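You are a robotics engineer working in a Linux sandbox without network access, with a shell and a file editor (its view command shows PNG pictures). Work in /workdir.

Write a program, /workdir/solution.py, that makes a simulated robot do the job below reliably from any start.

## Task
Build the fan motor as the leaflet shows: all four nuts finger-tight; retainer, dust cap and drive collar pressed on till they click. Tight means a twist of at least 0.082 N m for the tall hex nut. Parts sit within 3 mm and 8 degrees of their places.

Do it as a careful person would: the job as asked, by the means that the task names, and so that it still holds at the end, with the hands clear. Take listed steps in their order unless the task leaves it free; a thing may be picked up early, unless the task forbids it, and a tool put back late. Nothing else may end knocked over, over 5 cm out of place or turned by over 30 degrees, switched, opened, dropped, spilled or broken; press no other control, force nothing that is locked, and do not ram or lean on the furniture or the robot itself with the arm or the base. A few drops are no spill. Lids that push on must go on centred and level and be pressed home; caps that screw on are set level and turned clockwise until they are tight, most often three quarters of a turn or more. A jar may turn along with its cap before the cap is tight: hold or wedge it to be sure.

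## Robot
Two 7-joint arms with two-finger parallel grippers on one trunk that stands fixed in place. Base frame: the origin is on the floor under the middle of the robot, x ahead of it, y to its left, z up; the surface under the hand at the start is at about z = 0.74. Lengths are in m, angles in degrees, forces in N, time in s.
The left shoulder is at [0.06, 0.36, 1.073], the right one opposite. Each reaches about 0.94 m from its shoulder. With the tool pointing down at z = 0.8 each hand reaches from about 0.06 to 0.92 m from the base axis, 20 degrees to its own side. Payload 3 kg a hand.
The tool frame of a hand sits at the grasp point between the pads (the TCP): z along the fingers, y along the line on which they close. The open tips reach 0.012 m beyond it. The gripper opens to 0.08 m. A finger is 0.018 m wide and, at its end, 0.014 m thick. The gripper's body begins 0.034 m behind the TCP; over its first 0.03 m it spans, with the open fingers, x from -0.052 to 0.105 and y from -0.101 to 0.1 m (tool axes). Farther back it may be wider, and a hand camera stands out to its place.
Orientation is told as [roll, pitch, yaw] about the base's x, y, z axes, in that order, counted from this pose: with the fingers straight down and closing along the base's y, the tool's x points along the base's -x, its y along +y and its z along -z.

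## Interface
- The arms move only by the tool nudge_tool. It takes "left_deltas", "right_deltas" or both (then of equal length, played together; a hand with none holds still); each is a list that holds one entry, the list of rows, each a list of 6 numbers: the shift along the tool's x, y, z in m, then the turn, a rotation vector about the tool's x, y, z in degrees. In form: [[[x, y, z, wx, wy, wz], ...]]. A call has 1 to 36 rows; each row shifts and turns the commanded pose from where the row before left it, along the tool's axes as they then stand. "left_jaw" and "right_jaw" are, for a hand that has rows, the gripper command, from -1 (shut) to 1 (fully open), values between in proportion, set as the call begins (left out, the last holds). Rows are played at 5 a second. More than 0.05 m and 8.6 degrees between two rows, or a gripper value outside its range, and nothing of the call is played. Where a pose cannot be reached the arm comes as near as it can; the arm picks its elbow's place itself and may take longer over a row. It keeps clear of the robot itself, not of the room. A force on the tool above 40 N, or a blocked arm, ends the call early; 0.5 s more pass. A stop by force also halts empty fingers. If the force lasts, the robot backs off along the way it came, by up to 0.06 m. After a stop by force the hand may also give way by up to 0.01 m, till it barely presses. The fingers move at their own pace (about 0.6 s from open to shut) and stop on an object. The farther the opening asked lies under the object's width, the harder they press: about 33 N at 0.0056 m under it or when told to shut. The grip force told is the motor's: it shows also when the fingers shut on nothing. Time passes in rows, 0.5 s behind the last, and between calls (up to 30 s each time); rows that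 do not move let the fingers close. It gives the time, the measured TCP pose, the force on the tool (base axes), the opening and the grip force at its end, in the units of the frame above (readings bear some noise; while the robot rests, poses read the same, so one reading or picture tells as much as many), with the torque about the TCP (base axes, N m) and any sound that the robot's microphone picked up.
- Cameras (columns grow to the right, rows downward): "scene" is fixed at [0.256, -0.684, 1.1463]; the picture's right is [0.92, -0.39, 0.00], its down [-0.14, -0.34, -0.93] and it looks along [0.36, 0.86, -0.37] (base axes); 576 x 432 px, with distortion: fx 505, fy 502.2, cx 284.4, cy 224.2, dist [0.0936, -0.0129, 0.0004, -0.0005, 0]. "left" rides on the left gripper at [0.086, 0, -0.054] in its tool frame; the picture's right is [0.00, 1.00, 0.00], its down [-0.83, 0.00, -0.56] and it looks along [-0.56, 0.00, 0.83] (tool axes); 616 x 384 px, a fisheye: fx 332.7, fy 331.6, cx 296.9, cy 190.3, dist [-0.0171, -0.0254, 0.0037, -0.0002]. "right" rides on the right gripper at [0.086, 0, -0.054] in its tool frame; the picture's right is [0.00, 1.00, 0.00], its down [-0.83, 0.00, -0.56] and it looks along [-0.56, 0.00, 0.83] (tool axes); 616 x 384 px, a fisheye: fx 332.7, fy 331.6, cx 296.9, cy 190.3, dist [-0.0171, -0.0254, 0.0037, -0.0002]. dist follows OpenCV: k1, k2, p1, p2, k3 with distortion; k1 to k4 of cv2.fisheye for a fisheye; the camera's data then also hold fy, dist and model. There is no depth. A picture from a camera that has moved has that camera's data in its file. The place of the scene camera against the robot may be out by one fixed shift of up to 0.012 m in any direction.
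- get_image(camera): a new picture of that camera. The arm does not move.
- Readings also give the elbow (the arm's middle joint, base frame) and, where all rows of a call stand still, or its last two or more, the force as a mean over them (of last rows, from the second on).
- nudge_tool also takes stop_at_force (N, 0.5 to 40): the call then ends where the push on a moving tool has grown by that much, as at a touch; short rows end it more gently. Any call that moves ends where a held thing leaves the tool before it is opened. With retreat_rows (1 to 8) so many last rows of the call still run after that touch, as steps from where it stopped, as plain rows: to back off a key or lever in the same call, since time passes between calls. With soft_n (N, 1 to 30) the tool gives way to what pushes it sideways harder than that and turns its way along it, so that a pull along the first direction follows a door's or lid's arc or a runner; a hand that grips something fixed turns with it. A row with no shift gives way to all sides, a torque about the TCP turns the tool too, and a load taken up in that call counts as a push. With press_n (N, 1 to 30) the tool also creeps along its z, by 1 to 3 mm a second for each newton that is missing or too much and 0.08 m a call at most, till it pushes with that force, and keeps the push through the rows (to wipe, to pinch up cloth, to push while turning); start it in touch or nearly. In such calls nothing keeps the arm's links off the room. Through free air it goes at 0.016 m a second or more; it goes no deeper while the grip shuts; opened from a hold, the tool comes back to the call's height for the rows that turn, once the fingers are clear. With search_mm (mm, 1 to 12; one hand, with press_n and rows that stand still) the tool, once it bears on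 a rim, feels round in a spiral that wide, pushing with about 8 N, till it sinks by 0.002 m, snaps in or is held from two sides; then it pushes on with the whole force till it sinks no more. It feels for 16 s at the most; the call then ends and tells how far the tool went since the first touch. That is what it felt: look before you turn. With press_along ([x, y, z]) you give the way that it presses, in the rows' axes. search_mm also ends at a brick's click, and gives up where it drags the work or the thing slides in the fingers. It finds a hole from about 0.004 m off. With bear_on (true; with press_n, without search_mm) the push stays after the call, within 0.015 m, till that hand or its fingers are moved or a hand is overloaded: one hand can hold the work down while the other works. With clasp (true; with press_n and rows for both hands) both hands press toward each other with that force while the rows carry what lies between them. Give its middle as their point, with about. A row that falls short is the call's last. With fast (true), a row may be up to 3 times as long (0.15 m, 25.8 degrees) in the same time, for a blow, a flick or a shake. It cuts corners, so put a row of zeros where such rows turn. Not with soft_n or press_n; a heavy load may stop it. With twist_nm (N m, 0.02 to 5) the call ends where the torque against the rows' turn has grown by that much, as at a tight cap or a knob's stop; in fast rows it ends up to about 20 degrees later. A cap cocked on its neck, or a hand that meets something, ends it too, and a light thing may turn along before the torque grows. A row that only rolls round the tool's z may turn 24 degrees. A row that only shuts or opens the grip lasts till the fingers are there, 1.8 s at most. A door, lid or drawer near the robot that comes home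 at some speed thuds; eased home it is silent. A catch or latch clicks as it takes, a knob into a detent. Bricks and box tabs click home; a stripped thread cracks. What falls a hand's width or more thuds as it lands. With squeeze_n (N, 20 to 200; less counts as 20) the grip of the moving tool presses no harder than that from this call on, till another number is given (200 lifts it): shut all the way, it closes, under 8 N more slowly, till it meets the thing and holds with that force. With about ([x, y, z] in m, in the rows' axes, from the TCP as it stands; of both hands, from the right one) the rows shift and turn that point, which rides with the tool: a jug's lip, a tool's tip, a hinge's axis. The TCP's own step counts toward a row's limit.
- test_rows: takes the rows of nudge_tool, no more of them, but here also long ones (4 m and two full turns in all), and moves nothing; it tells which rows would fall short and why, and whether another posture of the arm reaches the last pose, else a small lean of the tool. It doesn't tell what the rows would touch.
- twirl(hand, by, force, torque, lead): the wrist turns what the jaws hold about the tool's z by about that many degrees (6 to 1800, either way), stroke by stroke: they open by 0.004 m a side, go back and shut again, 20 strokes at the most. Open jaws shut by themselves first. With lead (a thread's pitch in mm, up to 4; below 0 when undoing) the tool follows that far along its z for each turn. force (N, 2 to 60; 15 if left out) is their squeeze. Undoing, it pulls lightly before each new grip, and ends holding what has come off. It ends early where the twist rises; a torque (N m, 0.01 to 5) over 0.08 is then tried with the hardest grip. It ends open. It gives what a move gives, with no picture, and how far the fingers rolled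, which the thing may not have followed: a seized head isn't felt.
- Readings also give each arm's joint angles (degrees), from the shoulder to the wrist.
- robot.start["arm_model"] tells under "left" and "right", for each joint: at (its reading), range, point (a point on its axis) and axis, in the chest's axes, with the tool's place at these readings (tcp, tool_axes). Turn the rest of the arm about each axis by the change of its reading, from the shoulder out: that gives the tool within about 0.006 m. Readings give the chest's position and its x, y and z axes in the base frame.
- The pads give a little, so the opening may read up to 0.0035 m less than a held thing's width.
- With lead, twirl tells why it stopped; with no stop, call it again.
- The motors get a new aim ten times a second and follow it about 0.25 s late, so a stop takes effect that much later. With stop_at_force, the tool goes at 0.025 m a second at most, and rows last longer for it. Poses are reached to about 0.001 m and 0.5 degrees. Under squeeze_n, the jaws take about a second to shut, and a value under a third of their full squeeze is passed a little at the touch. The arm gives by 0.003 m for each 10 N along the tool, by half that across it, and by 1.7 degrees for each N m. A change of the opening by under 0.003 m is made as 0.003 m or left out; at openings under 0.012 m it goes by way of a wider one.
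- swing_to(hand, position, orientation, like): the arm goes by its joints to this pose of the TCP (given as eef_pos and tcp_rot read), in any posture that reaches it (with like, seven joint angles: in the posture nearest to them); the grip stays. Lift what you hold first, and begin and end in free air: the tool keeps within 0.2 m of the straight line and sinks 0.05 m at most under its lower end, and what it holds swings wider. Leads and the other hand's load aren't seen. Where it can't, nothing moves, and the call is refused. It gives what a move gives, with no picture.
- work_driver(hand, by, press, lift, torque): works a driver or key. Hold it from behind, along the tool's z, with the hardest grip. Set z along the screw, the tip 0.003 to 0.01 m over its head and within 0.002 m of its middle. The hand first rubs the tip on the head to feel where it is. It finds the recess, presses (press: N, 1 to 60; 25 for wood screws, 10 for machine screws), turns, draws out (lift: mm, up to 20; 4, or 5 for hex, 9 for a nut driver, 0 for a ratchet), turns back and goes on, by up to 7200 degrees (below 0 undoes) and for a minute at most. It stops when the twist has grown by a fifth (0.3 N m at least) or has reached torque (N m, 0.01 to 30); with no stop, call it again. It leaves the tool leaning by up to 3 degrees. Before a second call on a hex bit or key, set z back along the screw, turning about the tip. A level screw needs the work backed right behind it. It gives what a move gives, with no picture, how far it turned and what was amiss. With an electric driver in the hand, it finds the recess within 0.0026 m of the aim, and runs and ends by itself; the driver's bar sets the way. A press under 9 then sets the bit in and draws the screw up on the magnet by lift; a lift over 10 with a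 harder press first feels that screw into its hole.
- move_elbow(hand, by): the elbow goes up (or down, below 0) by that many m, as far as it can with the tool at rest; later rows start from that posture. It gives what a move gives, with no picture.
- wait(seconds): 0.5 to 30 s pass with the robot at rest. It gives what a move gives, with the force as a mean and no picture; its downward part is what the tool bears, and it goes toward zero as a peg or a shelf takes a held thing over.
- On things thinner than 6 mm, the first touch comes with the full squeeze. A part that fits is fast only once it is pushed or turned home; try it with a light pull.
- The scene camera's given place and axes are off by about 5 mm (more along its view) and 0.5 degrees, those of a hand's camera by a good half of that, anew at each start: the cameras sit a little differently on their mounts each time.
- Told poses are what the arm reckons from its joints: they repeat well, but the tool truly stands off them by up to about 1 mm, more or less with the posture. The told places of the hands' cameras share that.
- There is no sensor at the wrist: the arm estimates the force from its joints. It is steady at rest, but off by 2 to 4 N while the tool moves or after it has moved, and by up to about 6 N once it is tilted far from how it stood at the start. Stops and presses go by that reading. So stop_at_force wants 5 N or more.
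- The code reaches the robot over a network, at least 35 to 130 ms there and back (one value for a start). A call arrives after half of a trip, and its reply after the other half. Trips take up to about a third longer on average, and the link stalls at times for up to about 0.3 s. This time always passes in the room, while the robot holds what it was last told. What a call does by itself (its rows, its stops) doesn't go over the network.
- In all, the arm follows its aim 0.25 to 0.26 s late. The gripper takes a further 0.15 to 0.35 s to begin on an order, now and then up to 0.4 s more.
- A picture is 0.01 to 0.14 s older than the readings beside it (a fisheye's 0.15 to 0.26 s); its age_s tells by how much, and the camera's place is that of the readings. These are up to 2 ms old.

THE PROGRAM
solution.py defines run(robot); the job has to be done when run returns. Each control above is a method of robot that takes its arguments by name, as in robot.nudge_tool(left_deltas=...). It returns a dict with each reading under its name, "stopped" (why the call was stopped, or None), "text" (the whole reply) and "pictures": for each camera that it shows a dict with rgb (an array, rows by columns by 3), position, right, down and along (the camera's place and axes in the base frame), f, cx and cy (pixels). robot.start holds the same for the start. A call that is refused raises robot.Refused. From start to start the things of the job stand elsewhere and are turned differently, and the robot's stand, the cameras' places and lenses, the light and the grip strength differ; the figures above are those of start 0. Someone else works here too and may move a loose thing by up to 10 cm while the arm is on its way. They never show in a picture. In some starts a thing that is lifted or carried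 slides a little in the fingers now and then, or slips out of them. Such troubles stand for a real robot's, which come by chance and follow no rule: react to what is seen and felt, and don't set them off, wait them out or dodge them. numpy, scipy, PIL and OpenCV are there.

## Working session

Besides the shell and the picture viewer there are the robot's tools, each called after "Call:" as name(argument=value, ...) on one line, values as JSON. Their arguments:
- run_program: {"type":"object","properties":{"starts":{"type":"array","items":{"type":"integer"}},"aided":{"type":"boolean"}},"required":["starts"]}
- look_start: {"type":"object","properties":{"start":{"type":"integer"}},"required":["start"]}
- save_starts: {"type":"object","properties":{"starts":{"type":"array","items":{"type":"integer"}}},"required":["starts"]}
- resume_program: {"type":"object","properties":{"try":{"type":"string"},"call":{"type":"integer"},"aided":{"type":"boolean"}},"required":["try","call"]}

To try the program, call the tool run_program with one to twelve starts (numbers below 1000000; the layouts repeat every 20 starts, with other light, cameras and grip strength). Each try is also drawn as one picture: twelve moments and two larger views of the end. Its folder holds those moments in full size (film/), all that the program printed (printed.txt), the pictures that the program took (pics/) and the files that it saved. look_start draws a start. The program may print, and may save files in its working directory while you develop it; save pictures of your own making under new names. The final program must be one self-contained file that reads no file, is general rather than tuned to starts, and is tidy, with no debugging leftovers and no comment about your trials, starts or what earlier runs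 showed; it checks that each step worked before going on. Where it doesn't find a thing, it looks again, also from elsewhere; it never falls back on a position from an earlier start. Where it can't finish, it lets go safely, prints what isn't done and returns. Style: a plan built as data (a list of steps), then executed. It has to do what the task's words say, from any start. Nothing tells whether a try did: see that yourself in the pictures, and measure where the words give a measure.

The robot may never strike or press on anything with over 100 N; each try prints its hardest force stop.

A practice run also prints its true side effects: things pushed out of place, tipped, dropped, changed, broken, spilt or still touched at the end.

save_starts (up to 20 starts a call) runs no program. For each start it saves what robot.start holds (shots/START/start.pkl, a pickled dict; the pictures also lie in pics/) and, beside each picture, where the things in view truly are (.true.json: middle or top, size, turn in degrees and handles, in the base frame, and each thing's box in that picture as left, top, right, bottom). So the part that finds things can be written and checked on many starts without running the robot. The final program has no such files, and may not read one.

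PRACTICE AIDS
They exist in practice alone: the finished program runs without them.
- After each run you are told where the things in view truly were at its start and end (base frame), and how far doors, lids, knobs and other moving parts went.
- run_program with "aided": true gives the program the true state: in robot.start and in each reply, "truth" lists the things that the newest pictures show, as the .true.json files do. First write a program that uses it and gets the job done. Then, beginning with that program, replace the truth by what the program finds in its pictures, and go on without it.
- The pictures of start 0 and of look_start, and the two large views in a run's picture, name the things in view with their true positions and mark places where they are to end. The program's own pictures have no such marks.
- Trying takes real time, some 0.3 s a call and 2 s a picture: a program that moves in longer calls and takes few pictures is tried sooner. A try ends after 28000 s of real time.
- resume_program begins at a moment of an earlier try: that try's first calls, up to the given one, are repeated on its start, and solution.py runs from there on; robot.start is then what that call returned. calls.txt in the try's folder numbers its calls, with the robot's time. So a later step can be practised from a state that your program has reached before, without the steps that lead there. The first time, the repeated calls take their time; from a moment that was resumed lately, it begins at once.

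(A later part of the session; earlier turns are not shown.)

```bash
cd /workdir; cat src/a_geometry.py src/b_shapes.py src/c_vision.py
```

```text
from collections import Counter
from dataclasses import dataclass
from functools import cached_property, lru_cache
from itertools import islice, product

import cv2
import numpy as np
from scipy.spatial.transform import Rotation

# ---------------------------------------------------------------- geometry (mm, degrees)

UP = np.array([0.0, 0.0, 1.0])
FINGERS_DOWN = np.diag([-1.0, 1.0, -1.0])


def vec(x=0.0, y=0.0, z=0.0):
    return np.array([x, y, z], float)


def unit(v):
    return v / (np.linalg.norm(v, axis=-1, keepdims=True) + 1e-12)


def turn(x=0.0, y=0.0, z=0.0):
    """The matrix of a rotation vector."""
    return Rotation.from_rotvec([x, y, z], degrees=True).as_matrix()


def rotvec(R):
    return Rotation.from_matrix(R).as_rotvec(degrees=True)


def wrap(angle, period=360.0):
    return (angle + period / 2) % period - period / 2


def heading(v):
    return np.degrees(np.arctan2(v[1], v[0]))


def tool(yaw, lean=0.0):
    """Tool axes with the fingers down; a positive lean lifts the camera's side."""
    return turn(z=yaw) @ turn(y=lean) @ FINGERS_DOWN


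class Pose:
    def __init__(self, p=(0, 0, 0), R=None):
        self.p = np.array(p, float)
        self.R = np.eye(3) if R is None else np.array(R, float)

    def __mul__(self, other):
        return Pose(self.out(other.p), self.R @ other.R)

    def inverse(self):
        return Pose(-self.R.T @ self.p, self.R.T)

    def out(self, points):
        return np.asarray(points, float) @ self.R.T + self.p

    def into(self, points):
        return (np.asarray(points, float) - self.p) @ self.R

    def moved(self, shift):
        return Pose(self.p + shift, self.R)

    @property
    def yaw(self):
        return heading(self.R[:, 1]) - 90

    @property
    def tilt(self):
        return np.degrees(np.arccos(np.clip(self.R[2, 2], -1, 1)))


def circle(radius, count, x=0.0, y=0.0):
    a = np.arange(count) * 2 * np.pi / count
    return np.c_[x + radius * np.cos(a), y + radius * np.sin(a)]


class Prism:
    """A convex outline with round holes, drawn out from z0 to z1.

    `show` names the edges that a camera can rely on: t(op), b(ottom), s(ides), h(oles).
    """

    def __init__(self, outline, z0, z1, holes=(), show="tbsh"):
        self.outline, self.z0, self.z1, self.holes, self.show = np.array(outline, float), z0, z1, holes, show
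        along = np.roll(self.outline, -1, 0) - self.outline
        self.normals = unit(np.c_[along[:, 1], -along[:, 0]])
        self.limits = (self.normals * self.outline).sum(1)
        loops = [(self.outline, z) for key, z in (("t", z1), ("b", z0)) if key in show]
        loops += [(circle(r, 24, x, y), z1) for x, y, r in holes if "h" in show]
        self.rim = [self._sample(*loop) for loop in loops]
        self.corners = np.vstack([np.c_[self.outline, np.full(len(self.outline), z)] for z in (z0, z1)])

    def moved(self, x, y, z, show):
        holes = [(a + x, b + y, r) for a, b, r in self.holes]
        return Prism(self.outline + (x, y), self.z0 + z, self.z1 + z, holes, self.show if show else "")

    @staticmethod
    def _sample(outline, z):
        """Points along a loop, each with its direction."""
        points, directions = [], []
        for before, a, b in zip(np.roll(outline, 1, 0), outline, np.roll(outline, -1, 0)):
            length = np.linalg.norm(b - a)
            if length < 4:
                points.append(a)
                directions.append(b - before)
            else:
                count = int(max(5, length / 3))
                points += [a + (b - a) * (k + 1) / (count + 1) for k in range(count)]
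                directions += [b - a] * count
        return np.c_[points, np.full(len(points), z), unit(np.array(directions)), np.zeros(len(points))]

    def edges(self, eye):
        """Rows of point and direction on the edges, as they lie for a camera at eye."""
        rows = list(self.rim)
        if "s" in self.show:
            middle, spokes = self.outline.mean(0) - eye[:2], self.outline - eye[:2]
            bearing = np.arctan2(middle[0] * spokes[:, 1] - middle[1] * spokes[:, 0], spokes @ middle)
            heights = np.linspace(self.z0, self.z1, int(np.clip((self.z1 - self.z0) / 1.5, 2, 16)) + 2)[1:-1]
            for corner in self.outline if len(self.outline) == 6 else self.outline[[bearing.argmin(), bearing.argmax()]]:
                rows.append(np.array([[*corner, z, 0, 0, 1] for z in heights]))
        return rows

    def blocks(self, points, eye, skin=0.15):
        """Which of the lines from points to eye run through the solid."""
        ray = eye - points
        ray[np.abs(ray) < 1e-9] = 1e-9
        a, b = (self.z0 + skin - points[:, 2]) / ray[:, 2], (self.z1 - skin - points[:, 2]) / ray[:, 2]
        rate = ray[:, :2] @ self.normals.T
        cross = (self.limits - skin - points[:, :2] @ self.normals.T) / np.where(rate == 0, 1e-9, rate)
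        enter = np.maximum(np.maximum(np.minimum(a, b), 0), np.where(rate < 0, cross, -1).max(1))
        leave = np.minimum(np.minimum(np.maximum(a, b), 1), np.where(rate >= 0, cross, 2).min(1))
        hit = leave > enter
        for x, y, r in self.holes:
            ends = [np.hypot(*(points[:, :2] + ray[:, :2] * t[:, None] - (x, y)).T) for t in (enter, leave)]
            hit &= np.maximum(*ends) > r + skin
        return hit


def tube(radius, z0, z1, bore=0.0, at=(0.0, 0.0), show="tbsh"):
    return Prism(circle(radius, 40, *at), z0, z1, [(*at, bore)] if bore else (), show)


def slab(half_x, half_y, corner, z0, z1, holes=(), show="tbsh"):
    arc = np.linspace(0, np.pi / 2, 5)
    outline = [(sx * (half_x - corner) + corner * np.cos(a + k * np.pi / 2),
                sy * (half_y - corner) + corner * np.sin(a + k * np.pi / 2))
               for k, (sx, sy) in enumerate(((1, 1), (-1, 1), (-1, -1), (1, -1))) for a in arc]
    return Prism(outline, z0, z1, holes, show)


def box(x0, x1, y0, y1, z0, z1, show=""):
    (x0, x1), (y0, y1) = sorted((x0, x1)), sorted((y0, y1))
    return Prism([(x1, y1), (x0, y1), (x0, y0), (x1, y0)], z0, z1, show=show)


class Body:
    """Prisms at a pose."""

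    def __init__(self, prisms, pose):
        self.prisms, self.pose = prisms, pose

    @property
    def corners(self):
        return self.pose.out(np.vstack([prism.corners for prism in self.prisms]))

    def hides(self, points, eye, skin=0.15):
        points, eye = self.pose.into(points), self.pose.into(eye)
        hidden = np.zeros(len(points), bool)
        for prism in self.prisms:
            hidden |= prism.blocks(points, eye, skin)
        return hidden

    def edges(self, eye):
        """The points and directions of the edges that the body doesn't hide itself."""
        rows = np.vstack([row for prism in self.prisms for row in prism.edges(self.pose.into(eye))])
        points = self.pose.out(rows[:, :3])
        seen = ~self.hides(points, eye)
        return points[seen], rows[seen, 3:] @ self.pose.R.T
# ---------------------------------------------------------------- the parts of the motor, and the hand

STUD_PITCH, STUD_TOP, SHAFT_LENGTH = 23.2, 75.6, 106.1
STUDS = [(x * STUD_PITCH, y * STUD_PITCH) for x, y in ((1, 1), (-1, -1), (1, -1), (-1, 1))]
TIP = 12.0  # how far the fingertips reach beyond the TCP


@dataclass
class Kind:
    prisms: list        # its shape, with z up from its foot
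    colour: tuple       # as View.colours tells it
    count: int
    width: float        # between the fingers
    middle: float       # the height of the middle of its bulk
    tips: float         # the height of the fingertips when it is held for fitting
    period: float = 0   # the turn after which it looks the same; 0 if it is round


def seat(floor):
    """The ring that holds a bush and its felt ring, on a plate whose top is at floor."""
    return [tube(14.9, floor, floor + 6.4, 12.3, show="b"), tube(12.3, floor, floor + 3.4, 7.3, show="")]


METAL, BLACK = (0.31, 0.15, 0.35), (0.29, 0.13, -0.8)
KINDS = {
    "base": Kind([slab(29.2, 58.3, 6.4, 0, 4.7, [(0, 47.1, 3.05), (0, -47.1, 3.05)], "th"), *seat(4.7),
                  *[tube(5.8, 4.7, 23.2, at=at, show="ts") for at in STUDS],
                  *[tube(2.5, 23.2, STUD_TOP, at=at, show="") for at in STUDS]], METAL, 1, 58.4, 3, 1, 180),
    "stator": Kind([slab(29.15, 29.15, 6.2, 8.3, 25.8, [(*at, 2.7) for at in STUDS]),
                    tube(26, 25.8, 33.5, 17.5, show=""), tube(26, 0, 8.3, 17.5, show="")], BLACK, 1, 58.3, 25, 14, 90),
    "bell": Kind([slab(29.2, 29.2, 6.2, 0, 4.9, [(*at, 2.75) for at in STUDS], "tbh"), *seat(4.9)], METAL, 1, 58.4, 3, 0.5, 90),
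    "rotor": Kind([tube(16.3, 20.5, 35.7), tube(4.0, 0, 20.5, show="s"), tube(3.95, 35.7, SHAFT_LENGTH, show="ts")],
                  METAL, 1, 8, 28, 85),
    "retainer": Kind([tube(14.85, 0.3, 9.6, 5.05)], METAL, 1, 29.7, 5, 4),
    "cap": Kind([tube(14.85, 0.5, 9.6, 4.7)], (-0.25, 0.7, -0.1), 1, 29.7, 5, 4),
    "felt ring": Kind([tube(11.6, 0.5, 8.6, 7.4)], (0.33, 0.04, 0.55), 2, 23.2, 4.5, 3),
    "washer": Kind([tube(9.4, 0.3, 3.4, 4.4)], (1.02, 0.02, -0.15), 1, 18.8, 2, -1),
    "collar": Kind([tube(9.95, 0.4, 9.1, 4.2)], (0.86, -0.5, 0.05), 1, 19.9, 5, 3),
    "bush": Kind([tube(7.0, 0.4, 13.5, 4.1)], (0.56, -0.38, -0.1), 2, 14, 7, 8.3),
    "spacer": Kind([tube(7.0, 0.4, 13.1, 4.4)], (0.31, 0.11, 0.5), 1, 14, 6.7, 5),
    "sleeve": Kind([tube(5.9, 0.4, 18.4, 2.75)], BLACK, 4, 11.8, 9.4, 9),
    "nut": Kind([Prism(circle(7.05, 6), 0, 12.0, [(0, 0, 2.55)])], METAL, 4, 12.2, 6, 5, 60),
}


class Part(Body):
    def __init__(self, name, pose):
        super().__init__(KINDS[name].prisms, pose)
        self.name, self.kind = name, KINDS[name]

    @property
    def middle(self):
        return self.pose.out([0, 0, self.kind.middle])

    @property
    def radius(self):
        return float(np.linalg.norm(self.prisms[0].outline, axis=1).max())

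    def resting(self, spot, floor):
        """Its pose, turned as it is, with its middle over this spot and its lowest point on this floor."""
        return self.pose.moved([*(spot[:2] - self.middle[:2]), floor - min(self.corners[:, 2].min(), self.pose.p[2])])


def finger_shapes(opening):
    """The two fingers in tool axes."""
    gap = opening / 2
    return [shape for side in (-1, 1) for shape in (box(-9, 9, side * gap, side * (gap + 14.5), -10, TIP),
                                                    box(-10.5, 10.5, side * (gap + 4), side * (gap + 27), -36, -10))]
# ---------------------------------------------------------------- pictures, and fitting shapes to them

MAT_COLOUR = (-0.4, -0.25, 4.7)


def disc(radius):
    return cv2.getStructuringElement(cv2.MORPH_ELLIPSE, (2 * int(radius) + 1,) * 2)


class View:
    """A picture of a hand camera, placed by the hand's pose and the camera's mount."""

    def __init__(self, picture, hand):
        self.rgb, self.hand, self.tcp = picture["rgb"], hand, hand.pose
        self.focal = np.array([picture["f"], picture["fy"]], float)
        self.centre = np.array([picture["cx"], picture["cy"]], float)
        self.dist = np.array(picture["dist"], float)
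        self.fingers = Body(finger_shapes(hand.opening), self.tcp)
        self.tones = cv2.GaussianBlur(np.sqrt(self.rgb.astype(np.float32) + 8), (0, 0), 0.7)

    @property
    def camera(self):
        return self.tcp * self.hand.mount

    @cached_property
    def colours(self):
        """Redness, blueness and lightness of each pixel, as logarithms and counted from the mat's."""
        red, green, blue = np.moveaxis(2 * np.log(self.tones), -1, 0)
        colours = np.dstack([red - green, blue - green, (red + green + blue) / 3])
        mat = (colours[..., 0] < -0.2) & (colours[..., 1] < -0.05)
        return colours - (np.median(colours[mat], axis=0) if mat.mean() > 0.02 else np.float32(MAT_COLOUR))

    def project(self, points):
        local = self.camera.into(points)
        radius = np.hypot(local[..., 0], local[..., 1]) + 1e-9
        angle = np.minimum(np.arctan2(radius, local[..., 2]), 1.4)
        bent = angle * np.polyval([*self.dist[::-1], 1], angle ** 2)
        return local[..., :2] * (bent / radius)[..., None] * self.focal + self.centre

    def rays(self, pixels):
        flat = (np.asarray(pixels, float) - self.centre) / self.focal
        bent = np.linalg.norm(flat, axis=-1, keepdims=True) + 1e-9
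        angle = bent
        for _ in range(8):
            angle = np.minimum(bent / np.polyval([*self.dist[::-1], 1], angle ** 2), 1.4)
        return np.concatenate([flat / bent * np.sin(angle), np.cos(angle)], -1) @ self.camera.R.T

    def on_level(self, pixels, z):
        rays, eye = self.rays(pixels), self.camera.p
        return eye + rays * (z - eye[2]) / np.minimum(rays[..., 2:], -0.05)

    def holds(self, pixels, border=4):
        size = np.array(self.rgb.shape[1::-1])
        inside = ((pixels > border) & (pixels < size - 1 - border)).all(-1)
        return inside & (np.linalg.norm((pixels - self.centre) / self.focal, axis=-1) < 0.93)

    def shows(self, point):
        return self.holds(self.project(point), 25) and not self.fingers.hides(point[None], self.camera.p, -6)[0]

    def cover(self, bodies, margin=0):
        """An image that is 1 where these bodies show."""
        image = np.zeros(self.rgb.shape[:2], np.float32)
        for body in bodies:
            for prism in body.prisms:
                cv2.fillConvexPoly(image, cv2.convexHull(np.int32(np.round(self.project(body.pose.out(prism.corners))))), 1)
        return cv2.dilate(image, disc(margin))

    def outline(self, body, others=()):
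        """The body's edge points in sight: in space, in the picture, and their normals there."""
        eye = self.camera.p
        points, directions = body.edges(eye)
        pixels = self.project(points)
        seen = self.holds(pixels)
        for other in (self.fingers, *others):
            seen &= ~other.hides(points, eye, skin=-0.4)
        along = unit(self.project(points + 0.1 * directions) - pixels)
        return points[seen], pixels[seen], np.c_[-along[:, 1], along[:, 0]][seen]

    def steps(self, pixels, normals):
        """How sharply the colour changes across the normals at these pixels."""
        along = np.stack([-normals[..., 1], normals[..., 0]], -1)
        change = sum(sample(self.tones, pixels + k * along + normals / 2)
                     - sample(self.tones, pixels + k * along - normals / 2) for k in (-1, 0, 1))
        return np.linalg.norm(change, axis=-1) / 3

    def nearest_edges(self, pixels, normals, reach):
        """How far along each normal the likeliest edge lies, and how clear it is (0 to 1)."""
        offsets = np.arange(-reach, reach + 0.01, 0.25)
        steps = self.steps(pixels[:, None] + offsets[:, None] * normals[:, None], normals[:, None])
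        left, middle, right = steps[:, :-2], steps[:, 1:-1], steps[:, 2:]
        peaks = middle * ((middle >= left) & (middle >= right))
        best = np.arange(len(pixels)), (peaks * np.exp(-(offsets[1:-1] / reach) ** 2)).argmax(1)
        fine = (left - right)[best] / np.minimum(2 * (left - 2 * middle + right)[best], -1e-6)
        return offsets[1:-1][best[1]] + 0.25 * np.clip(fine, -1, 1), np.clip((peaks[best] - 0.1) / 0.4, 0, 1)


def sample(image, pixels):
    grid = pixels.reshape(len(pixels), -1, 2).astype(np.float32)
    values = cv2.remap(image, grid[..., 0], grid[..., 1], cv2.INTER_LINEAR, borderMode=cv2.BORDER_REPLICATE)
    return values.reshape(pixels.shape[:-1] + image.shape[2:])


def sweep(views, body, shifts, others=()):
    """Move the body by the one of these shifts that lays its edges best on the pictures' edges."""
    total, count = np.zeros(len(shifts)), 1
    for view in views:
        points, _, normals = view.outline(body, others)
        if len(points):
            every = len(points) // 120 + 1
            points, normals = points[::every], normals[::every]
            pixels = view.project(shifts[:, None] + points)
            steps = view.steps(pixels, normals[None])
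            total += (steps / (steps + 0.4)).sum(1)
            count += len(points)
    body.pose = body.pose.moved(shifts[total.argmax()])
    return total.max() / count


def grid(reach, step, first=(1, 0, 0), second=(0, 1, 0)):
    ticks = np.arange(-round(reach / step), round(reach / step) + 1) * step
    return np.array([a * np.array(first) + b * np.array(second) for a in ticks for b in ticks], float)


def fit(views, body, sigma, others=(), reaches=(4, 3, 2, 1.5), axes=np.eye(3), guess=None, mount=None):
    """Bring the body's edges onto the pictures' edges; give the share of them that is met.

    sigma tells how far the pose may stray from guess: three shifts, then three turns, in `axes`.
    With mount (six such figures), the mount of the views' camera is fitted too.
    """
    guess, hand, share = guess or body.pose, views[0].hand, 0.0
    stiffness = 0.6 / np.r_[sigma, mount if mount else []]
    for reach in reaches:
        slopes, misses, clear = [], [], []
        for view in views:
            points, pixels, normals = view.outline(body, others)
            if not len(points):
                continue
            miss, weight = view.nearest_edges(pixels, normals, reach + 0.25)
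            pull = np.stack([((view.project(points + 0.01 * e) - pixels) * normals).sum(1) / 0.01 for e in np.eye(3)], 1)
            columns = [pull @ axes, np.radians(np.cross(points - body.pose.p, pull)) @ axes]
            if mount:
                columns += [-pull @ view.tcp.R, -np.radians(np.cross(points - view.camera.p, pull)) @ view.tcp.R]
            slopes.append(np.hstack(columns))
            misses.append(miss)
            clear.append(weight)
        if not slopes:
            return 0.0
        slopes, misses, clear = np.vstack(slopes), np.concatenate(misses), np.concatenate(clear)
        strayed = np.r_[(body.pose.p - guess.p) @ axes, rotvec(body.pose.R @ guess.R.T) @ axes]
        if mount:
            strayed = np.r_[strayed, hand.mount.p - hand.told_mount.p, rotvec(hand.mount.R @ hand.told_mount.R.T)]
        step = np.zeros(len(strayed))
        for _ in range(8):
            weighted = slopes.T * (clear / (1 + ((misses - slopes @ step) / (reach / 3)) ** 2))
            step = np.linalg.solve(weighted @ slopes + np.diag(stiffness ** 2), weighted @ misses - stiffness ** 2 * strayed)
        body.pose = Pose(body.pose.p + axes @ step[:3], turn(*axes @ step[3:6]) @ body.pose.R)
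        if mount:
            hand.mount = Pose(hand.mount.p + step[6:9], turn(*step[9:]) @ hand.mount.R)
        share = float(np.mean(np.minimum(2 * clear, 1) * (np.abs(misses - slopes @ step) < 0.8)))
    return share
```

```bash
cd /workdir; cat src/d_hand.py src/e_bench.py
```

```text
# ---------------------------------------------------------------- one arm with its gripper and camera

class Trouble(Exception):
    """The job can't go on."""


class Hand:
    MAX_ROWS = 36
    STILL = [[0.0] * 6]

    def __init__(self, robot, name):
        self.robot, self.name, self.reply = robot, name, robot.start
        self.side = 1 if name == "left" else -1
        self.shoulder = 1000 * np.array(robot.start["chest position"]) + vec(60, 360 * self.side)
        self.home = Pose(self.shoulder + vec(340, 110 * self.side, -70), tool(0))
        self.aim = self.pose
        self.load, self.width = None, 0.0  # the part that it holds, with its pose in tool axes, and its width
        self.steady = self.clicked = False  # whether the load has kept its place, and whether a click was heard
        picture = robot.start["pictures"][name]
        axes = Rotation.from_matrix(np.c_[picture["right"], picture["down"], picture["along"]]).as_matrix()
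        self.told_mount = self.pose.inverse() * Pose(1000 * np.array(picture["position"]), axes)
        self.mount = self.told_mount

    def read(self, what):
        return np.array(self.reply[f"{self.name}_{what}"], float)

    @property
    def pose(self):
        R = Rotation.from_euler("xyz", self.read("tcp_rot"), degrees=True).as_matrix()
        return Pose(1000 * self.read("eef_pos"), R @ FINGERS_DOWN)

    @property
    def opening(self):
        return 1000 * float(self.read("opening"))

    @property
    def force(self):
        return self.read("contact_force")

    @property
    def carried(self):
        """The load, where it is now."""
        return Part(self.load.name, self.pose * self.load.pose)

    @property
    def carrying(self):
        return [self.carried] if self.load else []

    def easiest_yaw(self, point):
        """The yaw at which the wrist is in the middle of its range."""
        return heading(point - self.shoulder) - 45 * self.side

    def angles(self, pose):
        """The yaw, counted the way the wrist can turn, and the lean."""
        easiest = self.easiest_yaw(pose.p)
        return easiest + wrap(pose.yaw - easiest), np.degrees(np.arctan2(pose.R[2, 0], -pose.R[2, 2]))

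    def stretch(self, pose):
        return np.linalg.norm(pose.out([0, 0, -210]) - self.shoulder)

    def may_reach(self, pose, stretch=795, twist=158):
        return self.stretch(pose) < stretch and abs(self.angles(pose)[0] - self.easiest_yaw(pose.p)) < twist

    def between(self, start, goal, share):
        yaw, lean = (1 - share) * np.array(self.angles(start)) + share * np.array(self.angles(goal))
        return Pose(start.p + share * (goal.p - start.p), tool(yaw, lean))

    def reaches(self, pose):
        """Whether the arm can come to this pose from where it is."""
        above = pose.moved(vec(z=60))
        path = [self.aim, *(self.between(self.aim, above, share) for share in np.linspace(0, 1, 9)[1:]), pose]
        rows = [row for start, goal in zip(path, path[1:]) for row in self.rows(start, goal, 1000, 90)]
        return "every row is in reach" in self.robot.test_rows(**{f"{self.name}_deltas": [rows]})["text"]

    @staticmethod
    def rows(start, goal, pace, swing=8):
        """Even steps from start to goal, as nudge_tool takes them."""
        shift, spin = goal.p - start.p, rotvec(start.R.T @ goal.R)
        count = int(max(1, np.ceil(np.linalg.norm(shift) / pace), np.ceil(np.linalg.norm(spin) / swing)))
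        return [[*map(float, shift @ start.R @ turn(*spin * k / count) / count / 1000), *map(float, spin / count)]
                for k in range(count)]

    def play(self, rows, opening=None, **options):
        """Play rows till they end or something stops them; tell whether they ended."""
        if opening is not None:
            options[f"{self.name}_jaw"] = float(np.clip(opening / 40 - 1, -1, 1))
        for first in range(0, len(rows), self.MAX_ROWS):
            self.reply = self.robot.nudge_tool(**{f"{self.name}_deltas": [rows[first:first + self.MAX_ROWS]]}, **options)
            self.clicked |= "snap" in str(self.reply.get("heard"))
            if self.reply["stopped"]:
                return False
        return True

    def go(self, *goals, pace=35.0, rest=0, **options):
        """Pass through the goals at pace mm a row, then stand still for `rest` rows."""
        rows = [row for start, goal in zip((self.aim, *goals), goals) for row in self.rows(start, goal, pace)]
        ended = self.play(rows + self.STILL * rest, **options)
        self.aim = goals[-1] if goals else self.aim
        if not ended or "out of reach" in self.reply["text"]:
            self.take_stock()
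        return ended

    def take_stock(self):
        """Count the next move from where the tool is, rather than from where it was sent."""
        strayed = np.linalg.norm(rotvec(self.pose.R @ self.aim.R.T)) > 0.7
        self.aim = Pose(self.pose.p, self.pose.R if strayed else self.aim.R)

    def shift(self, offset, **options):
        return self.go(self.aim.moved(offset), **options)

    def roll(self, angle, wait=0, **options):
        """Turn about the tool's z, clockwise from above, after standing still for `wait` rows."""
        count = int(abs(angle) / 20.5) + 1
        self.play(self.STILL * wait + [[0, 0, 0, 0, 0, float(angle) / count]] * count, **options)
        self.aim = Pose(self.aim.p, self.aim.R @ turn(z=angle))

    def settle(self, goal, tolerance=0.25, tries=3):
        """Come to a goal close by exactly. The joints stick, so each correction starts with a little hop."""
        aim = goal
        for _ in range(tries):
            self.go(aim.moved(vec(z=2.5)), aim, rest=2)
            miss, twist = goal.p - self.pose.p, wrap(goal.yaw - self.pose.yaw)
            if np.linalg.norm(miss[:2]) < tolerance and abs(miss[2]) < 0.9 and abs(twist) < 1.2 * tolerance:
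                break
            aim = Pose(self.aim.p + 0.8 * miss, turn(z=0.8 * twist) @ self.aim.R)
        self.aim = Pose(goal.p, turn(z=goal.yaw - self.aim.yaw) @ self.aim.R)

    def jaws(self, opening):
        self.go(rest=5, opening=opening)

    def look(self):
        return View(self.robot.get_image(camera=self.name)["pictures"][self.name], self)
# ---------------------------------------------------------------- the bench: what lies where

MAP_CORNER, MAP_SIZE = np.array([150.0, -700.0]), (950, 1500)  # maps have cells of 1 mm
MAT_THICKNESS, PEG_HEIGHT = 8.0, 7.5
WOOD = np.float32([0.48, -0.15])
SIZE_GROUPS = [["base"], ["stator", "bell"], ["rotor"], ["retainer", "cap"], ["felt ring", "washer", "collar"],
               ["bush", "spacer", "sleeve", "nut"]]


def cells(points):
    return tuple(np.clip(np.round(points[..., k] - MAP_CORNER[k]).astype(int), 0, MAP_SIZE[k] - 1) for k in (0, 1))


def stamp(chart, points, value, margin=0):
    """Raise the chart to value wherever the outline of these points covers it."""
    hull = cv2.convexHull(np.int32(cells(points)[::-1]).T.copy())
    x, y, width, height = cv2.boundingRect(hull)
    left, top = max(x - margin, 0), max(y - margin, 0)
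    window = chart[top:y + height + margin, left:x + width + margin]
    cover = cv2.dilate(cv2.fillConvexPoly(np.zeros(window.shape, np.uint8), hull - (left, top), 1), disc(margin)) > 0
    window[cover] = np.maximum(window[cover], value)


def largest(mask, radius):
    """The largest patch of a mask, without what is too thin for this radius."""
    mask = cv2.morphologyEx(mask.astype(np.uint8), cv2.MORPH_OPEN, disc(radius))
    count, labels, stats, _ = cv2.connectedComponentsWithStats(mask)
    return labels == (1 + stats[1:, cv2.CC_STAT_AREA].argmax() if count > 1 else -1)


def plan_view(views, images, z):
    """The views' images laid on level z as one map, the steepest view counting most; NaN where none sees it."""
    x, y = np.indices(MAP_SIZE)[:, ::5, ::5] + 2.0
    points = np.dstack([x + MAP_CORNER[0], y + MAP_CORNER[1], np.full(x.shape, z)])
    total, weights = 0.0, 0.0
    for view, image in zip(views, images):
        pixels = view.project(points)
        clear = view.holds(pixels, 8) & (pixels[..., 1] < view.centre[1] + 0.25 * view.focal[1])
        weight = np.float32(clear * np.maximum(unit(view.camera.p - points)[..., 2], 0) ** 12)
        pixels, weight = (cv2.resize(chart, MAP_SIZE[::-1]) for chart in (np.float32(pixels), weight))
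        total, weights = total + weight[..., None] * np.atleast_3d(sample(image, pixels)), weights + weight[..., None]
    return total / np.where(weights > 0, weights, np.nan)


def find_mat(views, z):
    """The middle of the mat's top with its long side along y, and its half sizes; None if it isn't in sight."""
    colours = plan_view(views, [view.colours for view in views], z)
    green = np.argwhere(largest((np.hypot(colours[..., 0], colours[..., 1]) < 0.2) & (colours[..., 2] > -0.9), 6))
    if len(green) < 50000:
        return None
    R = turn(z=wrap(cv2.minAreaRect(np.float32(green))[2], 90))
    limits = []
    for along in np.int32(np.round((green + MAP_CORNER) @ R[:2, :2])).T:
        counts = np.bincount(along - along.min())
        limits.append(along.min() + np.flatnonzero(counts > np.median(counts) / 2)[[0, -1]])
    return Pose(R @ [*np.mean(limits, 1), z], R), np.ptp(limits, 1) / 2 + 0.5


def colour_match(views, part):
    """How well (0 to 1) the pictures show the part's colour where it should be."""
    shares = []
    for view in views:
        inside = view.cover([Body(part.prisms[:1], part.pose)]) > 0
        off = np.linalg.norm((view.colours[inside] - part.kind.colour) / (0.15, 0.15, 0.65), axis=1)
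        shares.append(np.sum(off < 1) / (len(off) + 1))
    return min(1.0, np.mean(shares) / 0.12)


def fit_loose(views, part, others=()):
    """Fit a part that rests on the bench; give the share of its edges that is met."""
    if min(part.pose.tilt, abs(part.pose.tilt - 90)) > 3:
        return fit(views, part, (4, 4, 2, 4, 4, 8), others, reaches=(5, 4, 3, 2, 1.5))
    resting = part.pose
    share = fit(views, part, (4, 4, 0.5, 0.02, 0.02, 8), others, reaches=(5, 4, 3, 2, 1.5))
    fit(views, part, (4, 4, 0.02, 0.02, 0.02, 8), others, reaches=(2, 1.5), guess=resting)
    return share


class Bench:
    """The mat, the loose parts, and a map of how high everything else stands."""

    def __init__(self, mat, half):
        self.mat, self.half, self.parts = mat, half, []
        self.fixed = np.zeros(MAP_SIZE, np.float32)
        self.stale = True  # whether something is no longer where it was seen

    def remove(self, part):
        """Forget a part that was taken; a peg that it stood on stays."""
        self.parts.remove(part)
        if part.pose.tilt < 4 and part.pose.p[2] > self.mat.p[2] + PEG_HEIGHT / 2:
            stamp(self.fixed, part.pose.p[None], part.pose.p[2] + 12, 10)

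    def inset(self, points):
        """How far inside the mat's edge these points lie."""
        return (self.half - np.abs(self.mat.into(points)[..., :2])).min(-1)

    def outward(self, point):
        """The heading from the mat toward its nearest edge."""
        local = self.mat.into(point)[:2]
        axis = (self.half - np.abs(local)).argmin()
        return heading(self.mat.R[:, axis] * np.sign(local[axis]))

    def oddness(self, views, lift):
        """Maps of how little each cell, at this lift above the mat, looks like mat or wood, and of the table."""
        colours = plan_view(views, [view.colours for view in views], self.mat.p[2] + lift)
        inset = self.inset(np.dstack([*(np.indices(MAP_SIZE) + MAP_CORNER[:, None, None]), np.zeros(MAP_SIZE)]))
        chroma, light, edge = colours[..., :2], np.nan_to_num(colours[..., 2]), 5 + lift
        woody = np.clip(chroma @ WOOD / (WOOD @ WOOD), np.where(inset < -edge, 0.9, -0.15), np.where(inset > edge, 0.15, 1.1))
        odd = np.nan_to_num(np.linalg.norm(chroma - woody[..., None] * WOOD, axis=-1) / 0.16, nan=1)
        dark = cv2.morphologyEx(light, cv2.MORPH_BLACKHAT, np.ones((21, 21), np.uint8)) / 0.5 - 0.4
        odd = np.clip(np.maximum(odd, dark), 0, 1).astype(np.float32)
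        top = np.argwhere(largest(odd < 0.5, 5))
        near, (right, left) = np.percentile(top[:, 0], 0.05), np.percentile(top[:, 1], [0.05, 99.95])
        table = np.zeros(MAP_SIZE, bool)
        table[int(near):, int(right):int(left) + 1] = True
        return odd * table, inset

    @staticmethod
    def spots(odd, name):
        """The likeliest places on the map for a part of this name."""
        prism = KINDS[name].prisms[0]
        radius, bore = prism.limits.max(), max([r for x, y, r in prism.holes if x == y == 0], default=0)
        distance = np.hypot(*(np.indices((2 * int(radius) + 13,) * 2) - int(radius) - 6))
        inner, outer = (distance >= bore) & (distance < radius), (distance > radius + 1) & (distance < radius + 6)
        response, places = cv2.filter2D(odd, -1, np.float32(inner / inner.sum() - 0.8 * outer / outer.sum())), []
        while len(places) < 25 and response.max() > 0.25:
            i, j = np.unravel_index(response.argmax(), MAP_SIZE)
            cv2.circle(response, (int(j), int(i)), int(1.3 * radius + 2), 0, -1)
            places.append(MAP_CORNER + (i, j))
        return places

    def stances(self, name, spot, upright):
        """The poses in which a part might rest with its middle over this spot."""
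        kind, point = KINDS[name], vec(*spot)
        inset, radius = self.inset(point), Part(name, Pose()).radius
        floors = [0.0] * bool(inset > -5) + [-MAT_THICKNESS] * bool(inset < 5)
        if upright:
            floors += [PEG_HEIGHT] * (name in ("washer", "bell"))
            turns = [turn(z=yaw) for yaw in np.arange(0, kind.period or 1, 10 if radius < 20 else 4)]
        elif radius < 8 or name == "rotor":
            tilt, ways = (97, range(0, 360, 8)) if name == "rotor" else (90, self.outward(point) + np.arange(-90, 90, 15))
            turns = [turn(z=way) @ turn(y=tilt) @ turn(z=30) for way in ways]
        else:
            way, floors = self.outward(point), [-MAT_THICKNESS] * bool(abs(inset) < radius)
            turns = [turn(z=way) @ turn(y=tilt) @ turn(z=yaw) for yaw in np.arange(0, kind.period or 1, 10)
                     for tilt in np.degrees(np.arcsin(np.minimum(MAT_THICKNESS / radius / np.array([1.8, 1.4, 1.1]), 0.8)))]
        return [Part(name, Pose(R=R)).resting(spot, self.mat.p[2] + floor) for R in turns for floor in floors]

    def try_part(self, views, name, spot, upright, eyes):
        """The part that fits the pictures best at this spot, and its score."""
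        point = vec(*spot, self.mat.p[2] + KINDS[name].middle)
        views = sorted((view for view in views if view.shows(point)), key=lambda view: np.linalg.norm(view.camera.p - point))[:eyes]
        parts = [Part(name, pose) for pose in self.stances(name, spot, upright)]
        if not views or not parts or colour_match(views, parts[len(parts) // 2]) < 0.1:
            return 0.0, None
        shifts = grid(6 + parts[0].radius / 10, 1)
        scores = [sweep(views[:2], part, shifts) for part in parts]
        found = [(fit_loose(views, parts[k]) * colour_match(views, parts[k]), parts[k]) for k in np.argsort(scores)[-3:]]
        return max(found, key=lambda pair: pair[0])

    def survey(self, views, wanted, known=(), eyes=3):
        """Find the wanted parts (a count for each name); whatever else stands out is an obstacle."""
        (low, inset), (high, _) = self.oddness(views, 6), self.oddness(views, 30)
        wanted, taken, self.parts, self.stale = dict(wanted), np.zeros(MAP_SIZE, np.float32), [], False
        for body in known:
            stamp(taken, body.corners, 1, 4)
        for group in SIZE_GROUPS:
            found = []
            for upright, enough in ((True, 0.72), (False, 0.45)):
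                for name in (name for name in group if wanted.get(name)):
                    chart = (high if upright and KINDS[name].middle > 20 else low) * (1 - taken) * (inset > -170)
                    found += [self.try_part(views, name, spot, upright, eyes) for spot in self.spots(chart, name)]
                for score, part in sorted(found, key=lambda pair: -pair[0]):
                    if score > enough and wanted[part.name] and not taken[cells(part.middle)]:
                        wanted[part.name] -= 1
                        self.parts.append(part)
                        part.score = score  #DBG
                        for prism in part.prisms:
                            stamp(taken, part.pose.out(prism.corners), 1, 4 if part.radius < 15 else 8)
        explained = plan_view(views, [view.cover([*known, *self.parts], 3) for view in views], self.mat.p[2] + 6)[..., 0] > 0.1
        rest = cv2.dilate(cv2.morphologyEx(np.uint8((low > 0.55) & ~explained), cv2.MORPH_OPEN, disc(1)), disc(2))
        _, labels, stats, _ = cv2.connectedComponentsWithStats(rest)
        limit = np.where(stats[:, cv2.CC_STAT_AREA] < 4000, 26, 280)[labels]
        slopes = np.minimum(8 + 2.2 * cv2.distanceTransform(rest, cv2.DIST_L2, 5), limit)
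        self.fixed = np.float32(self.mat.p[2] - MAT_THICKNESS * (inset < -1) + rest * slopes)
```

```bash
cd /workdir; cat src/f_room.py src/g_motor.py; cat lab.py devsol.py
```

```text
# ---------------------------------------------------------------- room for the hand, and ways to hold a part

def skin_points(x0, x1, y0, y1, z0, z1, step=5):
    """Points all over the faces of a box."""
    ticks = [np.linspace(a, b, int(abs(b - a) / step) + 2) for a, b in ((x0, x1), (y0, y1), (z0, z1))]
    points = np.stack(np.meshgrid(*ticks), -1).reshape(-1, 3)
    return points[((points == points.min(0)) | (points == points.max(0))).any(1)]


PALM = np.vstack([skin_points(*limits) for limits in (
    (-21, 21, -102, 102, -55, -34, 8), (-27, 27, -102, 102, -112, -55, 8), (-56, -20, -17, 17, -86, -45, 8),
    (78, 112, -15, 15, -92, -49, 8), (25, 85, -7, 7, -100, -70, 8), (-46, 46, -46, 46, -260, -115, 12))])


@lru_cache
def finger_points(opening):
    return np.vstack([skin_points(*np.c_[shape.corners.min(0), shape.corners.max(0)].ravel(), 4)
                      for shape in finger_shapes(opening)])


class Room:
    """How high the bench is built up everywhere, with the margins that fingers, palm and travel need."""

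    def __init__(self, fixed, bodies):
        self.heights = fixed.copy()
        for body in bodies:
            for prism in body.prisms:
                corners = body.pose.out(prism.corners)
                stamp(self.heights, corners, corners[:, 2].max(), 3 if np.ptp(body.corners[:, 2]) > 100 else 0)
        self.for_fingers = cv2.dilate(self.heights, disc(2)) + 0.8
        self.for_palm = cv2.dilate(self.heights, disc(7)) + 5

    def gap(self, pose, opening):
        """How far the hand could sink from this pose."""
        clouds = (pose.out(finger_points(round(opening))), self.for_fingers), (pose.out(PALM), self.for_palm)
        return min((points[:, 2] - chart[cells(points)]).min() for points, chart in clouds)

    def travel_height(self, path, opening, load):
        """The height of the TCP at which hand and load pass well over everything along the path."""
        chart = cv2.dilate(self.heights, np.ones((41, 41), np.uint8)) + 16
        cloud = np.vstack([PALM, finger_points(round(opening)), *([load.corners] if load else [])])
        clouds = [(pose.p[2], pose.out(cloud)) for pose in path]
        return max(z + (chart[cells(points)] - points[:, 2]).max() for z, points in clouds)


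@dataclass
class Grasp:
    pose: Pose
    width: float
    opening: float
    proper: bool  # whether the part is then held as it has to be for fitting
    cost: float


def upright_leans(load):
    """The leans of the tool at which the part held can be let go on the mat and will stand, the safest first."""
    axis = load.pose.R[:, 2]
    exact, spare = np.degrees(np.arctan2(axis[0], -axis[2])), 0 if load.name == "rotor" else 18 if load.radius < 6.5 else 27
    leans = []
    for lean in exact - np.sign(exact) * np.arange(0, min(spare, abs(exact)) + 1, 3):
        up = tool(0, lean)[2]
        floor, drop = (load.corners @ up).min(), 0.5 if load.name == "rotor" else 2.5
        if (PALM @ up).min() > floor + 6 and (finger_points(0) @ up).min() > floor + 1 - drop:
            leans.append(lean)
    return leans


def grasps(part, room, proper, usable):
    """The ways to take a part that leave room for the hand: the proper ones, or else any that will move it."""
    kind, tilt = part.kind, part.pose.tilt
    if proper and tilt > 4:
        return
    if kind.period == 90 or proper and kind.period:
        yaws = part.pose.yaw + np.arange(0, 360, kind.period)
    else:
        yaws = np.arange(0, 360, 10) if tilt <= 4 else heading(part.pose.R[:, 2]) + np.array([0, 180])
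    holds = [(kind.tips + 4 if tilt < 60 else kind.middle, kind.width)]
    if part.name == "rotor" and tilt >= 60:
        holds = [(kind.middle, 2 * part.radius), (70, kind.width), (90, kind.width)]
    leans, slides = ([0], [0]) if proper else (range(-30, 55, 5), (0, -3, 3, -6, 6))
    for (height, width), yaw, lean in product(holds, yaws, leans):
        R, prism = tool(yaw, lean), next(prism for prism in part.prisms[::-1] if abs(2 * prism.limits.min() - width) < 1)
        middle = Pose(part.pose.out([0, 0, height]) - R @ (0, 0, 8), R)
        if not usable(middle) or room.gap(middle, width) < -16:
            continue
        for slide, play in product(slides, (14, 7)):
            opening, start = min(80.0, width + play + 2 * (part.name == "nut")), middle.moved(slide * tool(yaw)[:, 0])
            lift = max(0, -room.gap(start, opening))
            pose = start.moved(vec(z=lift))
            load = Part(part.name, pose.inverse() * part.pose)
            axis = load.pose.out(np.outer(np.arange(prism.z0, prism.z1, 0.25), UP))
            depths = axis[(np.abs(axis[:, 0]) < 8.5) & (axis[:, 2] < TIP - 0.5) & (axis[:, 2] > -10), 2]
            if len(depths) < 10 or depths.min() > TIP - 2.5 or proper and lift > 0.3:
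                continue
            cost = (14 - play) / 2 + max(0, 4 - room.gap(pose.moved(vec(z=12)), opening + 6) / 3)
            if not proper:
                choices = len(upright_leans(load))
                cost += abs(lean) / 6 + abs(slide) / 2 + 2 * max(0, depths.min() - 7) + max(0, 6 - len(depths) / 4)
                cost += -0.7 * choices if choices else 60
                cost += abs(wrap(yaw - part.pose.yaw, kind.period)) / 5 if kind.period and tilt <= 4 else 0
            yield Grasp(pose, width, opening, proper, cost)
            if tilt <= 4:
                break
# ---------------------------------------------------------------- the leaflet, and the motor as far as it is built

@dataclass
class Step:
    """One part to put on. Heights are those of the part's foot above the foot of the base."""
    name: str
    seat: float           # where it ends
    gates: tuple = ()     # where it enters a hole or goes over a stud
    at: tuple = (0, 0)
    on_shaft: bool = False
    drop: float = 0.0     # where it is let go to slide home, if the hand can't follow it all the way
    finish: str = ""      # "click" or "screw"


PLAN = [
    Step("bush", 4.8, (9.0,)),
    Step("felt ring", 8.6, (18.7,), drop=10.3),
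    Step("retainer", 11.2, (18.7,), finish="click"),
    Step("stator", 15.5, (STUD_TOP - 8.3,)),
    Step("rotor", 5.0, (28.5, 21.3, 18.6)),
    Step("washer", 42.1, on_shaft=True, drop=69),
    Step("spacer", 45.8, on_shaft=True, drop=63),
    *[Step("sleeve", 41.6, (STUD_TOP,), at, drop=59) for at in STUDS],
    Step("bell", 60.7, (STUD_TOP,), on_shaft=True, drop=67),
    *[Step("nut", 65.15, (STUD_TOP,), at, finish="screw") for at in STUDS],
    Step("bush", 65.7, (69.5,), on_shaft=True),
    Step("felt ring", 69.4, (79.5,), on_shaft=True, drop=71.3),
    Step("cap", 72.2, on_shaft=True, finish="click"),
    Step("collar", 83.6, on_shaft=True, finish="click"),
]
SHAFT_TOP = 5.0 + SHAFT_LENGTH


class Motor:
    def __init__(self, pose):
        self.pose, self.floor, self.built = pose, pose.p[2], []
        self.stand = pose  # where it stood when the hands' postures were settled; it creeps a little from there

    def has(self, name):
        return any(step.name == name for step in self.built)

    def part(self, step):
        return Part(step.name, self.pose * Pose([*step.at, step.seat]))

    @property
    def body(self):
        prisms = list(KINDS["base"].prisms)
        for step in self.built:
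            prisms += [prism.moved(*step.at, step.seat, show=step.name in ("stator", "bell")) for prism in KINDS[step.name].prisms]
        return Body(prisms, self.pose)

    @property
    def top(self):
        return SHAFT_TOP if self.has("rotor") else STUD_TOP

    def locate(self, view, others=()):
        """The base is loose, so find it afresh in this view; tell whether it was there."""
        for reach in (0, 12):
            body = self.body
            sweep([view], body, grid(reach, 1), others)
            guess = Pose([*body.pose.p[:2], self.floor], turn(z=body.pose.yaw))
            share = fit([view], body, (5, 5, 0.02, 0.02, 0.02, 2), others, reaches=(6, 4, 3, 2, 1.5), guess=guess)
            log('motor', round(share, 2), body.pose.p, round(body.pose.yaw, 2))  #DBG
            if share > 0.45:
                self.pose = Pose(body.pose.p, turn(z=wrap(body.pose.yaw)))
                return True
        return False

    def search(self, view, others=()):
        """Find the motor after it has been moved."""
        tries = [Body(self.body.prisms, Pose(self.pose.p, turn(z=self.pose.yaw + spin))) for spin in range(-90, 90, 5)]
        scores = [max(sweep([view], body, grid(reach, step), others) for reach, step in ((110, 2.5), (3, 0.6))) for body in tries]
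        self.pose = tries[np.argmax(scores)].pose
        found = self.locate(view, others)
        self.stand = self.pose
        return found

    def find_shaft(self, view, others=()):
        """Where the top of the shaft is, in the motor's axes: it leans until the bell holds it. None if it isn't seen."""
        end = Body([tube(3.95, -14, 0, show="ts")], self.pose * Pose([0, 0, SHAFT_TOP]))
        sweep([view], end, grid(3 if self.has("bell") else 9, 0.4), others)
        x, y, _ = self.pose.into(end.pose.p)
        end.pose = self.pose * Pose([x, y, SHAFT_TOP], turn(*np.degrees([-y, x]) / SHAFT_LENGTH))
        share = fit([view], end, (1, 1, 0.03, 0.5, 0.5, 0.01), others)
        log('shaft', round(share, 2), self.pose.into(end.pose.p)); show('shaft', view, [end], others, 50)  #DBG
        return self.pose.into(end.pose.p) if share > 0.35 else None

    def find_part(self, view, step, yaw=0.0):
        """The step's part on the motor, at whatever height it has come to rest; None if it isn't there."""
        part, others = self.part(step), [self.body]
        if step.name == "rotor":
            return None if self.find_shaft(view) is None else part
        part.pose = Pose(part.pose.p, turn(z=yaw) @ part.pose.R)
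        found = []
        for highest in (1.5, max(step.drop, *step.gates, step.seat + 3) - step.seat):
            trial = Part(step.name, part.pose)
            sweep([view], trial, np.outer(np.arange(-1, highest, 0.25), UP), others)
            found.append((fit([view], trial, (0.3, 0.3, 3, 0.5, 0.5, 10 if step.name == "nut" else 0.5), others), trial))
        share, part = max(found, key=lambda pair: pair[0])
        log('find', step.name, [round(s, 2) for s, _ in found], self.pose.into(part.pose.p), round(part.pose.yaw, 1)); show('find', view, [part], others)  #DBG
        return part if share > 0.5 else None
"""development helpers (not part of the solution)"""
import glob,pickle,time,os,sys,json
for f in sorted(glob.glob('/workdir/src/*.py')): exec(compile(open(f).read(),f,'exec'))
np.set_printoptions(precision=2,suppress=True,linewidth=200)
LOG=None
def log(*a):
    global LOG
    LOG=LOG or open('log.txt','w'); print(*a,file=LOG,flush=True)
class Tap:
    """logs every call"""
    def __init__(s,r): 
        s.r=r; s.lastmove=0; s.truth=None; s.start=dict(r.start); s.Refused=r.Refused; s.n=0; s.t0=time.time()
        if len(s.start.get('pictures',{}))<3: s.start['pictures']=load('/workdir/shots/0/start.pkl')['pictures']
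    def __getattr__(s,name):
        def f(**k):
            r=getattr(s.r,name)(**k); s.n+=1
            if name=='nudge_tool': s.lastmove=s.n
            if r.get('truth') and name=='get_image': s.truth=r['truth']
            if name not in('get_image','test_rows'):
                for h in('left','right'):
                    if h+'_deltas' in k or k.get('hand')==h:
                        o={a:(round(b,2) if isinstance(b,float) else b) for a,b in k.items() if not a.endswith('deltas') and a!='hand'}
                        ex=[(a+': '+str(v))[:200] for a,v in r.items() if not a.startswith(('left_','right_','chest')) and a not in('t','text','stopped','truth','pictures') and 'joints allow' not in a and 'stops so far' not in a]
                        log(' #%d'%s.n,h[0],name if name!='nudge_tool' else '',np.round(np.array(r[h+'_eef_pos'])*1000,1).tolist(),r[h+'_tcp_rot'],'F',r[h+'_contact_force'],'Mz',r[h+'_moment'][2],'o',round(r[h+'_opening']*1000,1),r[h+'_finger_force'],o or '',ex or '')
            return r
        return f
def overlay(view,bodies,others=(),r=None,size=400,at=None):
    uv=np.vstack([view.outline(b,[o for o in list(others)+list(bodies) if o is not b])[1] for b in bodies]) if bodies else np.zeros((0,2))
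    if at is not None: m=np.round(view.project(at))
    elif len(uv): m=np.round((uv.min(0)+uv.max(0))/2)
    else: m=np.array([308,192.]); r=r or 190
    r=r or int((uv.max(0)-uv.min(0)).max()/2+12)
    im=cv2.getRectSubPix(np.ascontiguousarray(view.rgb),(2*r+1,2*r+1),(float(m[0]),float(m[1])))
    im=cv2.resize((255*(im/255.)**.7).astype(np.uint8),(size,size),interpolation=cv2.INTER_CUBIC); k=size/(2*r+1)
    for u in ((uv-m+r+.5)*k-.5): cv2.circle(im,(int(round(u[0])),int(round(u[1]))),1,(255,0,255),-1)
    return np.ascontiguousarray(im[::-1,::-1])
from dev import sheet
def dump(name,obj): pickle.dump(obj,open(name,'wb'))
def load(name): return pickle.load(open(name,'rb'))
def _gs(s): d=dict(s.__dict__); d.pop('robot',None); d['reply']={k:v for k,v in d['reply'].items() if k!='pictures'}; return d
Hand.__getstate__=_gs
def _vg(s): d=dict(s.__dict__); d.pop('tones',None); d.pop('colours',None); return d
def _vs(s,d): s.__dict__.update(d); s.tones=cv2.GaussianBlur(np.sqrt(s.rgb.astype(np.float32)+8),(0,0),0.7)
View.__getstate__=_vg; View.__setstate__=_vs
def ps(p): return f'{p.p} r{rotvec(p.R)}'
SHOWN=[]; NSHOW=[0]; TAP=[None]; NKEEP=Counter()
def show(tag,view,bodies,others=(),r=None):
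    try: im=overlay(view,bodies,others,r,size=260)
    except Exception as e: log('show failed',e); return
    NSHOW[0]+=1; n=TAP[0].n if TAP[0] else 0
    if len(SHOWN)==24: SHOWN.clear()
    cv2.putText(im,f'#{n} {tag}',(3,14),cv2.FONT_HERSHEY_SIMPLEX,0.5,(255,255,0),1,cv2.LINE_AA); SHOWN.append(im)
    ims=SHOWN+[np.zeros_like(im)]*(-len(SHOWN)%6)
    k=(NSHOW[0]-1)//24
    cv2.imwrite(f'ov{k:02d}.jpg',np.vstack([np.hstack(ims[i:i+6]) for i in range(0,len(ims),6)])[:,:,::-1],[1,88])
    os.makedirs('vw',exist_ok=True); dump(f'vw/{n}_{tag.replace(" ","_")}.pkl',(view,bodies,list(others)))
    log('   [ov%02d]'%k)
def keep(tag,obj):
    NKEEP[tag]+=1; dump(f'{tag}{NKEEP[tag]}.pkl',obj)
def checkpoint(fitter):
    k=len(fitter.motor.built); dump(f'ck{k}.pkl',(fitter,TAP[0].lastmove)); log('CK',k,TAP[0].lastmove)
def main(robot):
    tap=TAP[0]=Tap(robot)
    if os.path.exists('/workdir/resume.txt'):
        fitter,n=load(open('/workdir/resume.txt').read().strip()); tap.n=n
        for h in fitter.hands: h.robot=tap
        fitter.prepare=lambda:None
        globals()['Fitter']=lambda r:fitter
        Fitter0.__getstate__=lambda s:{k:v for k,v in s.__dict__.items() if k!='prepare'}
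        Fitter0.__reduce__=lambda s:(mkfitter,(),s.__getstate__())
    run(tap)
Fitter0=Fitter
def mkfitter(): return Fitter0.__new__(Fitter0)
def _ms(s,d): s.__dict__.update(d); s.__dict__.setdefault('stand',s.pose)
Motor.__setstate__=_ms
import sys
sys.path.insert(0, '/workdir')
import lab
lab.NOSCREW = True
def run(robot):
    lab.main(robot)
```

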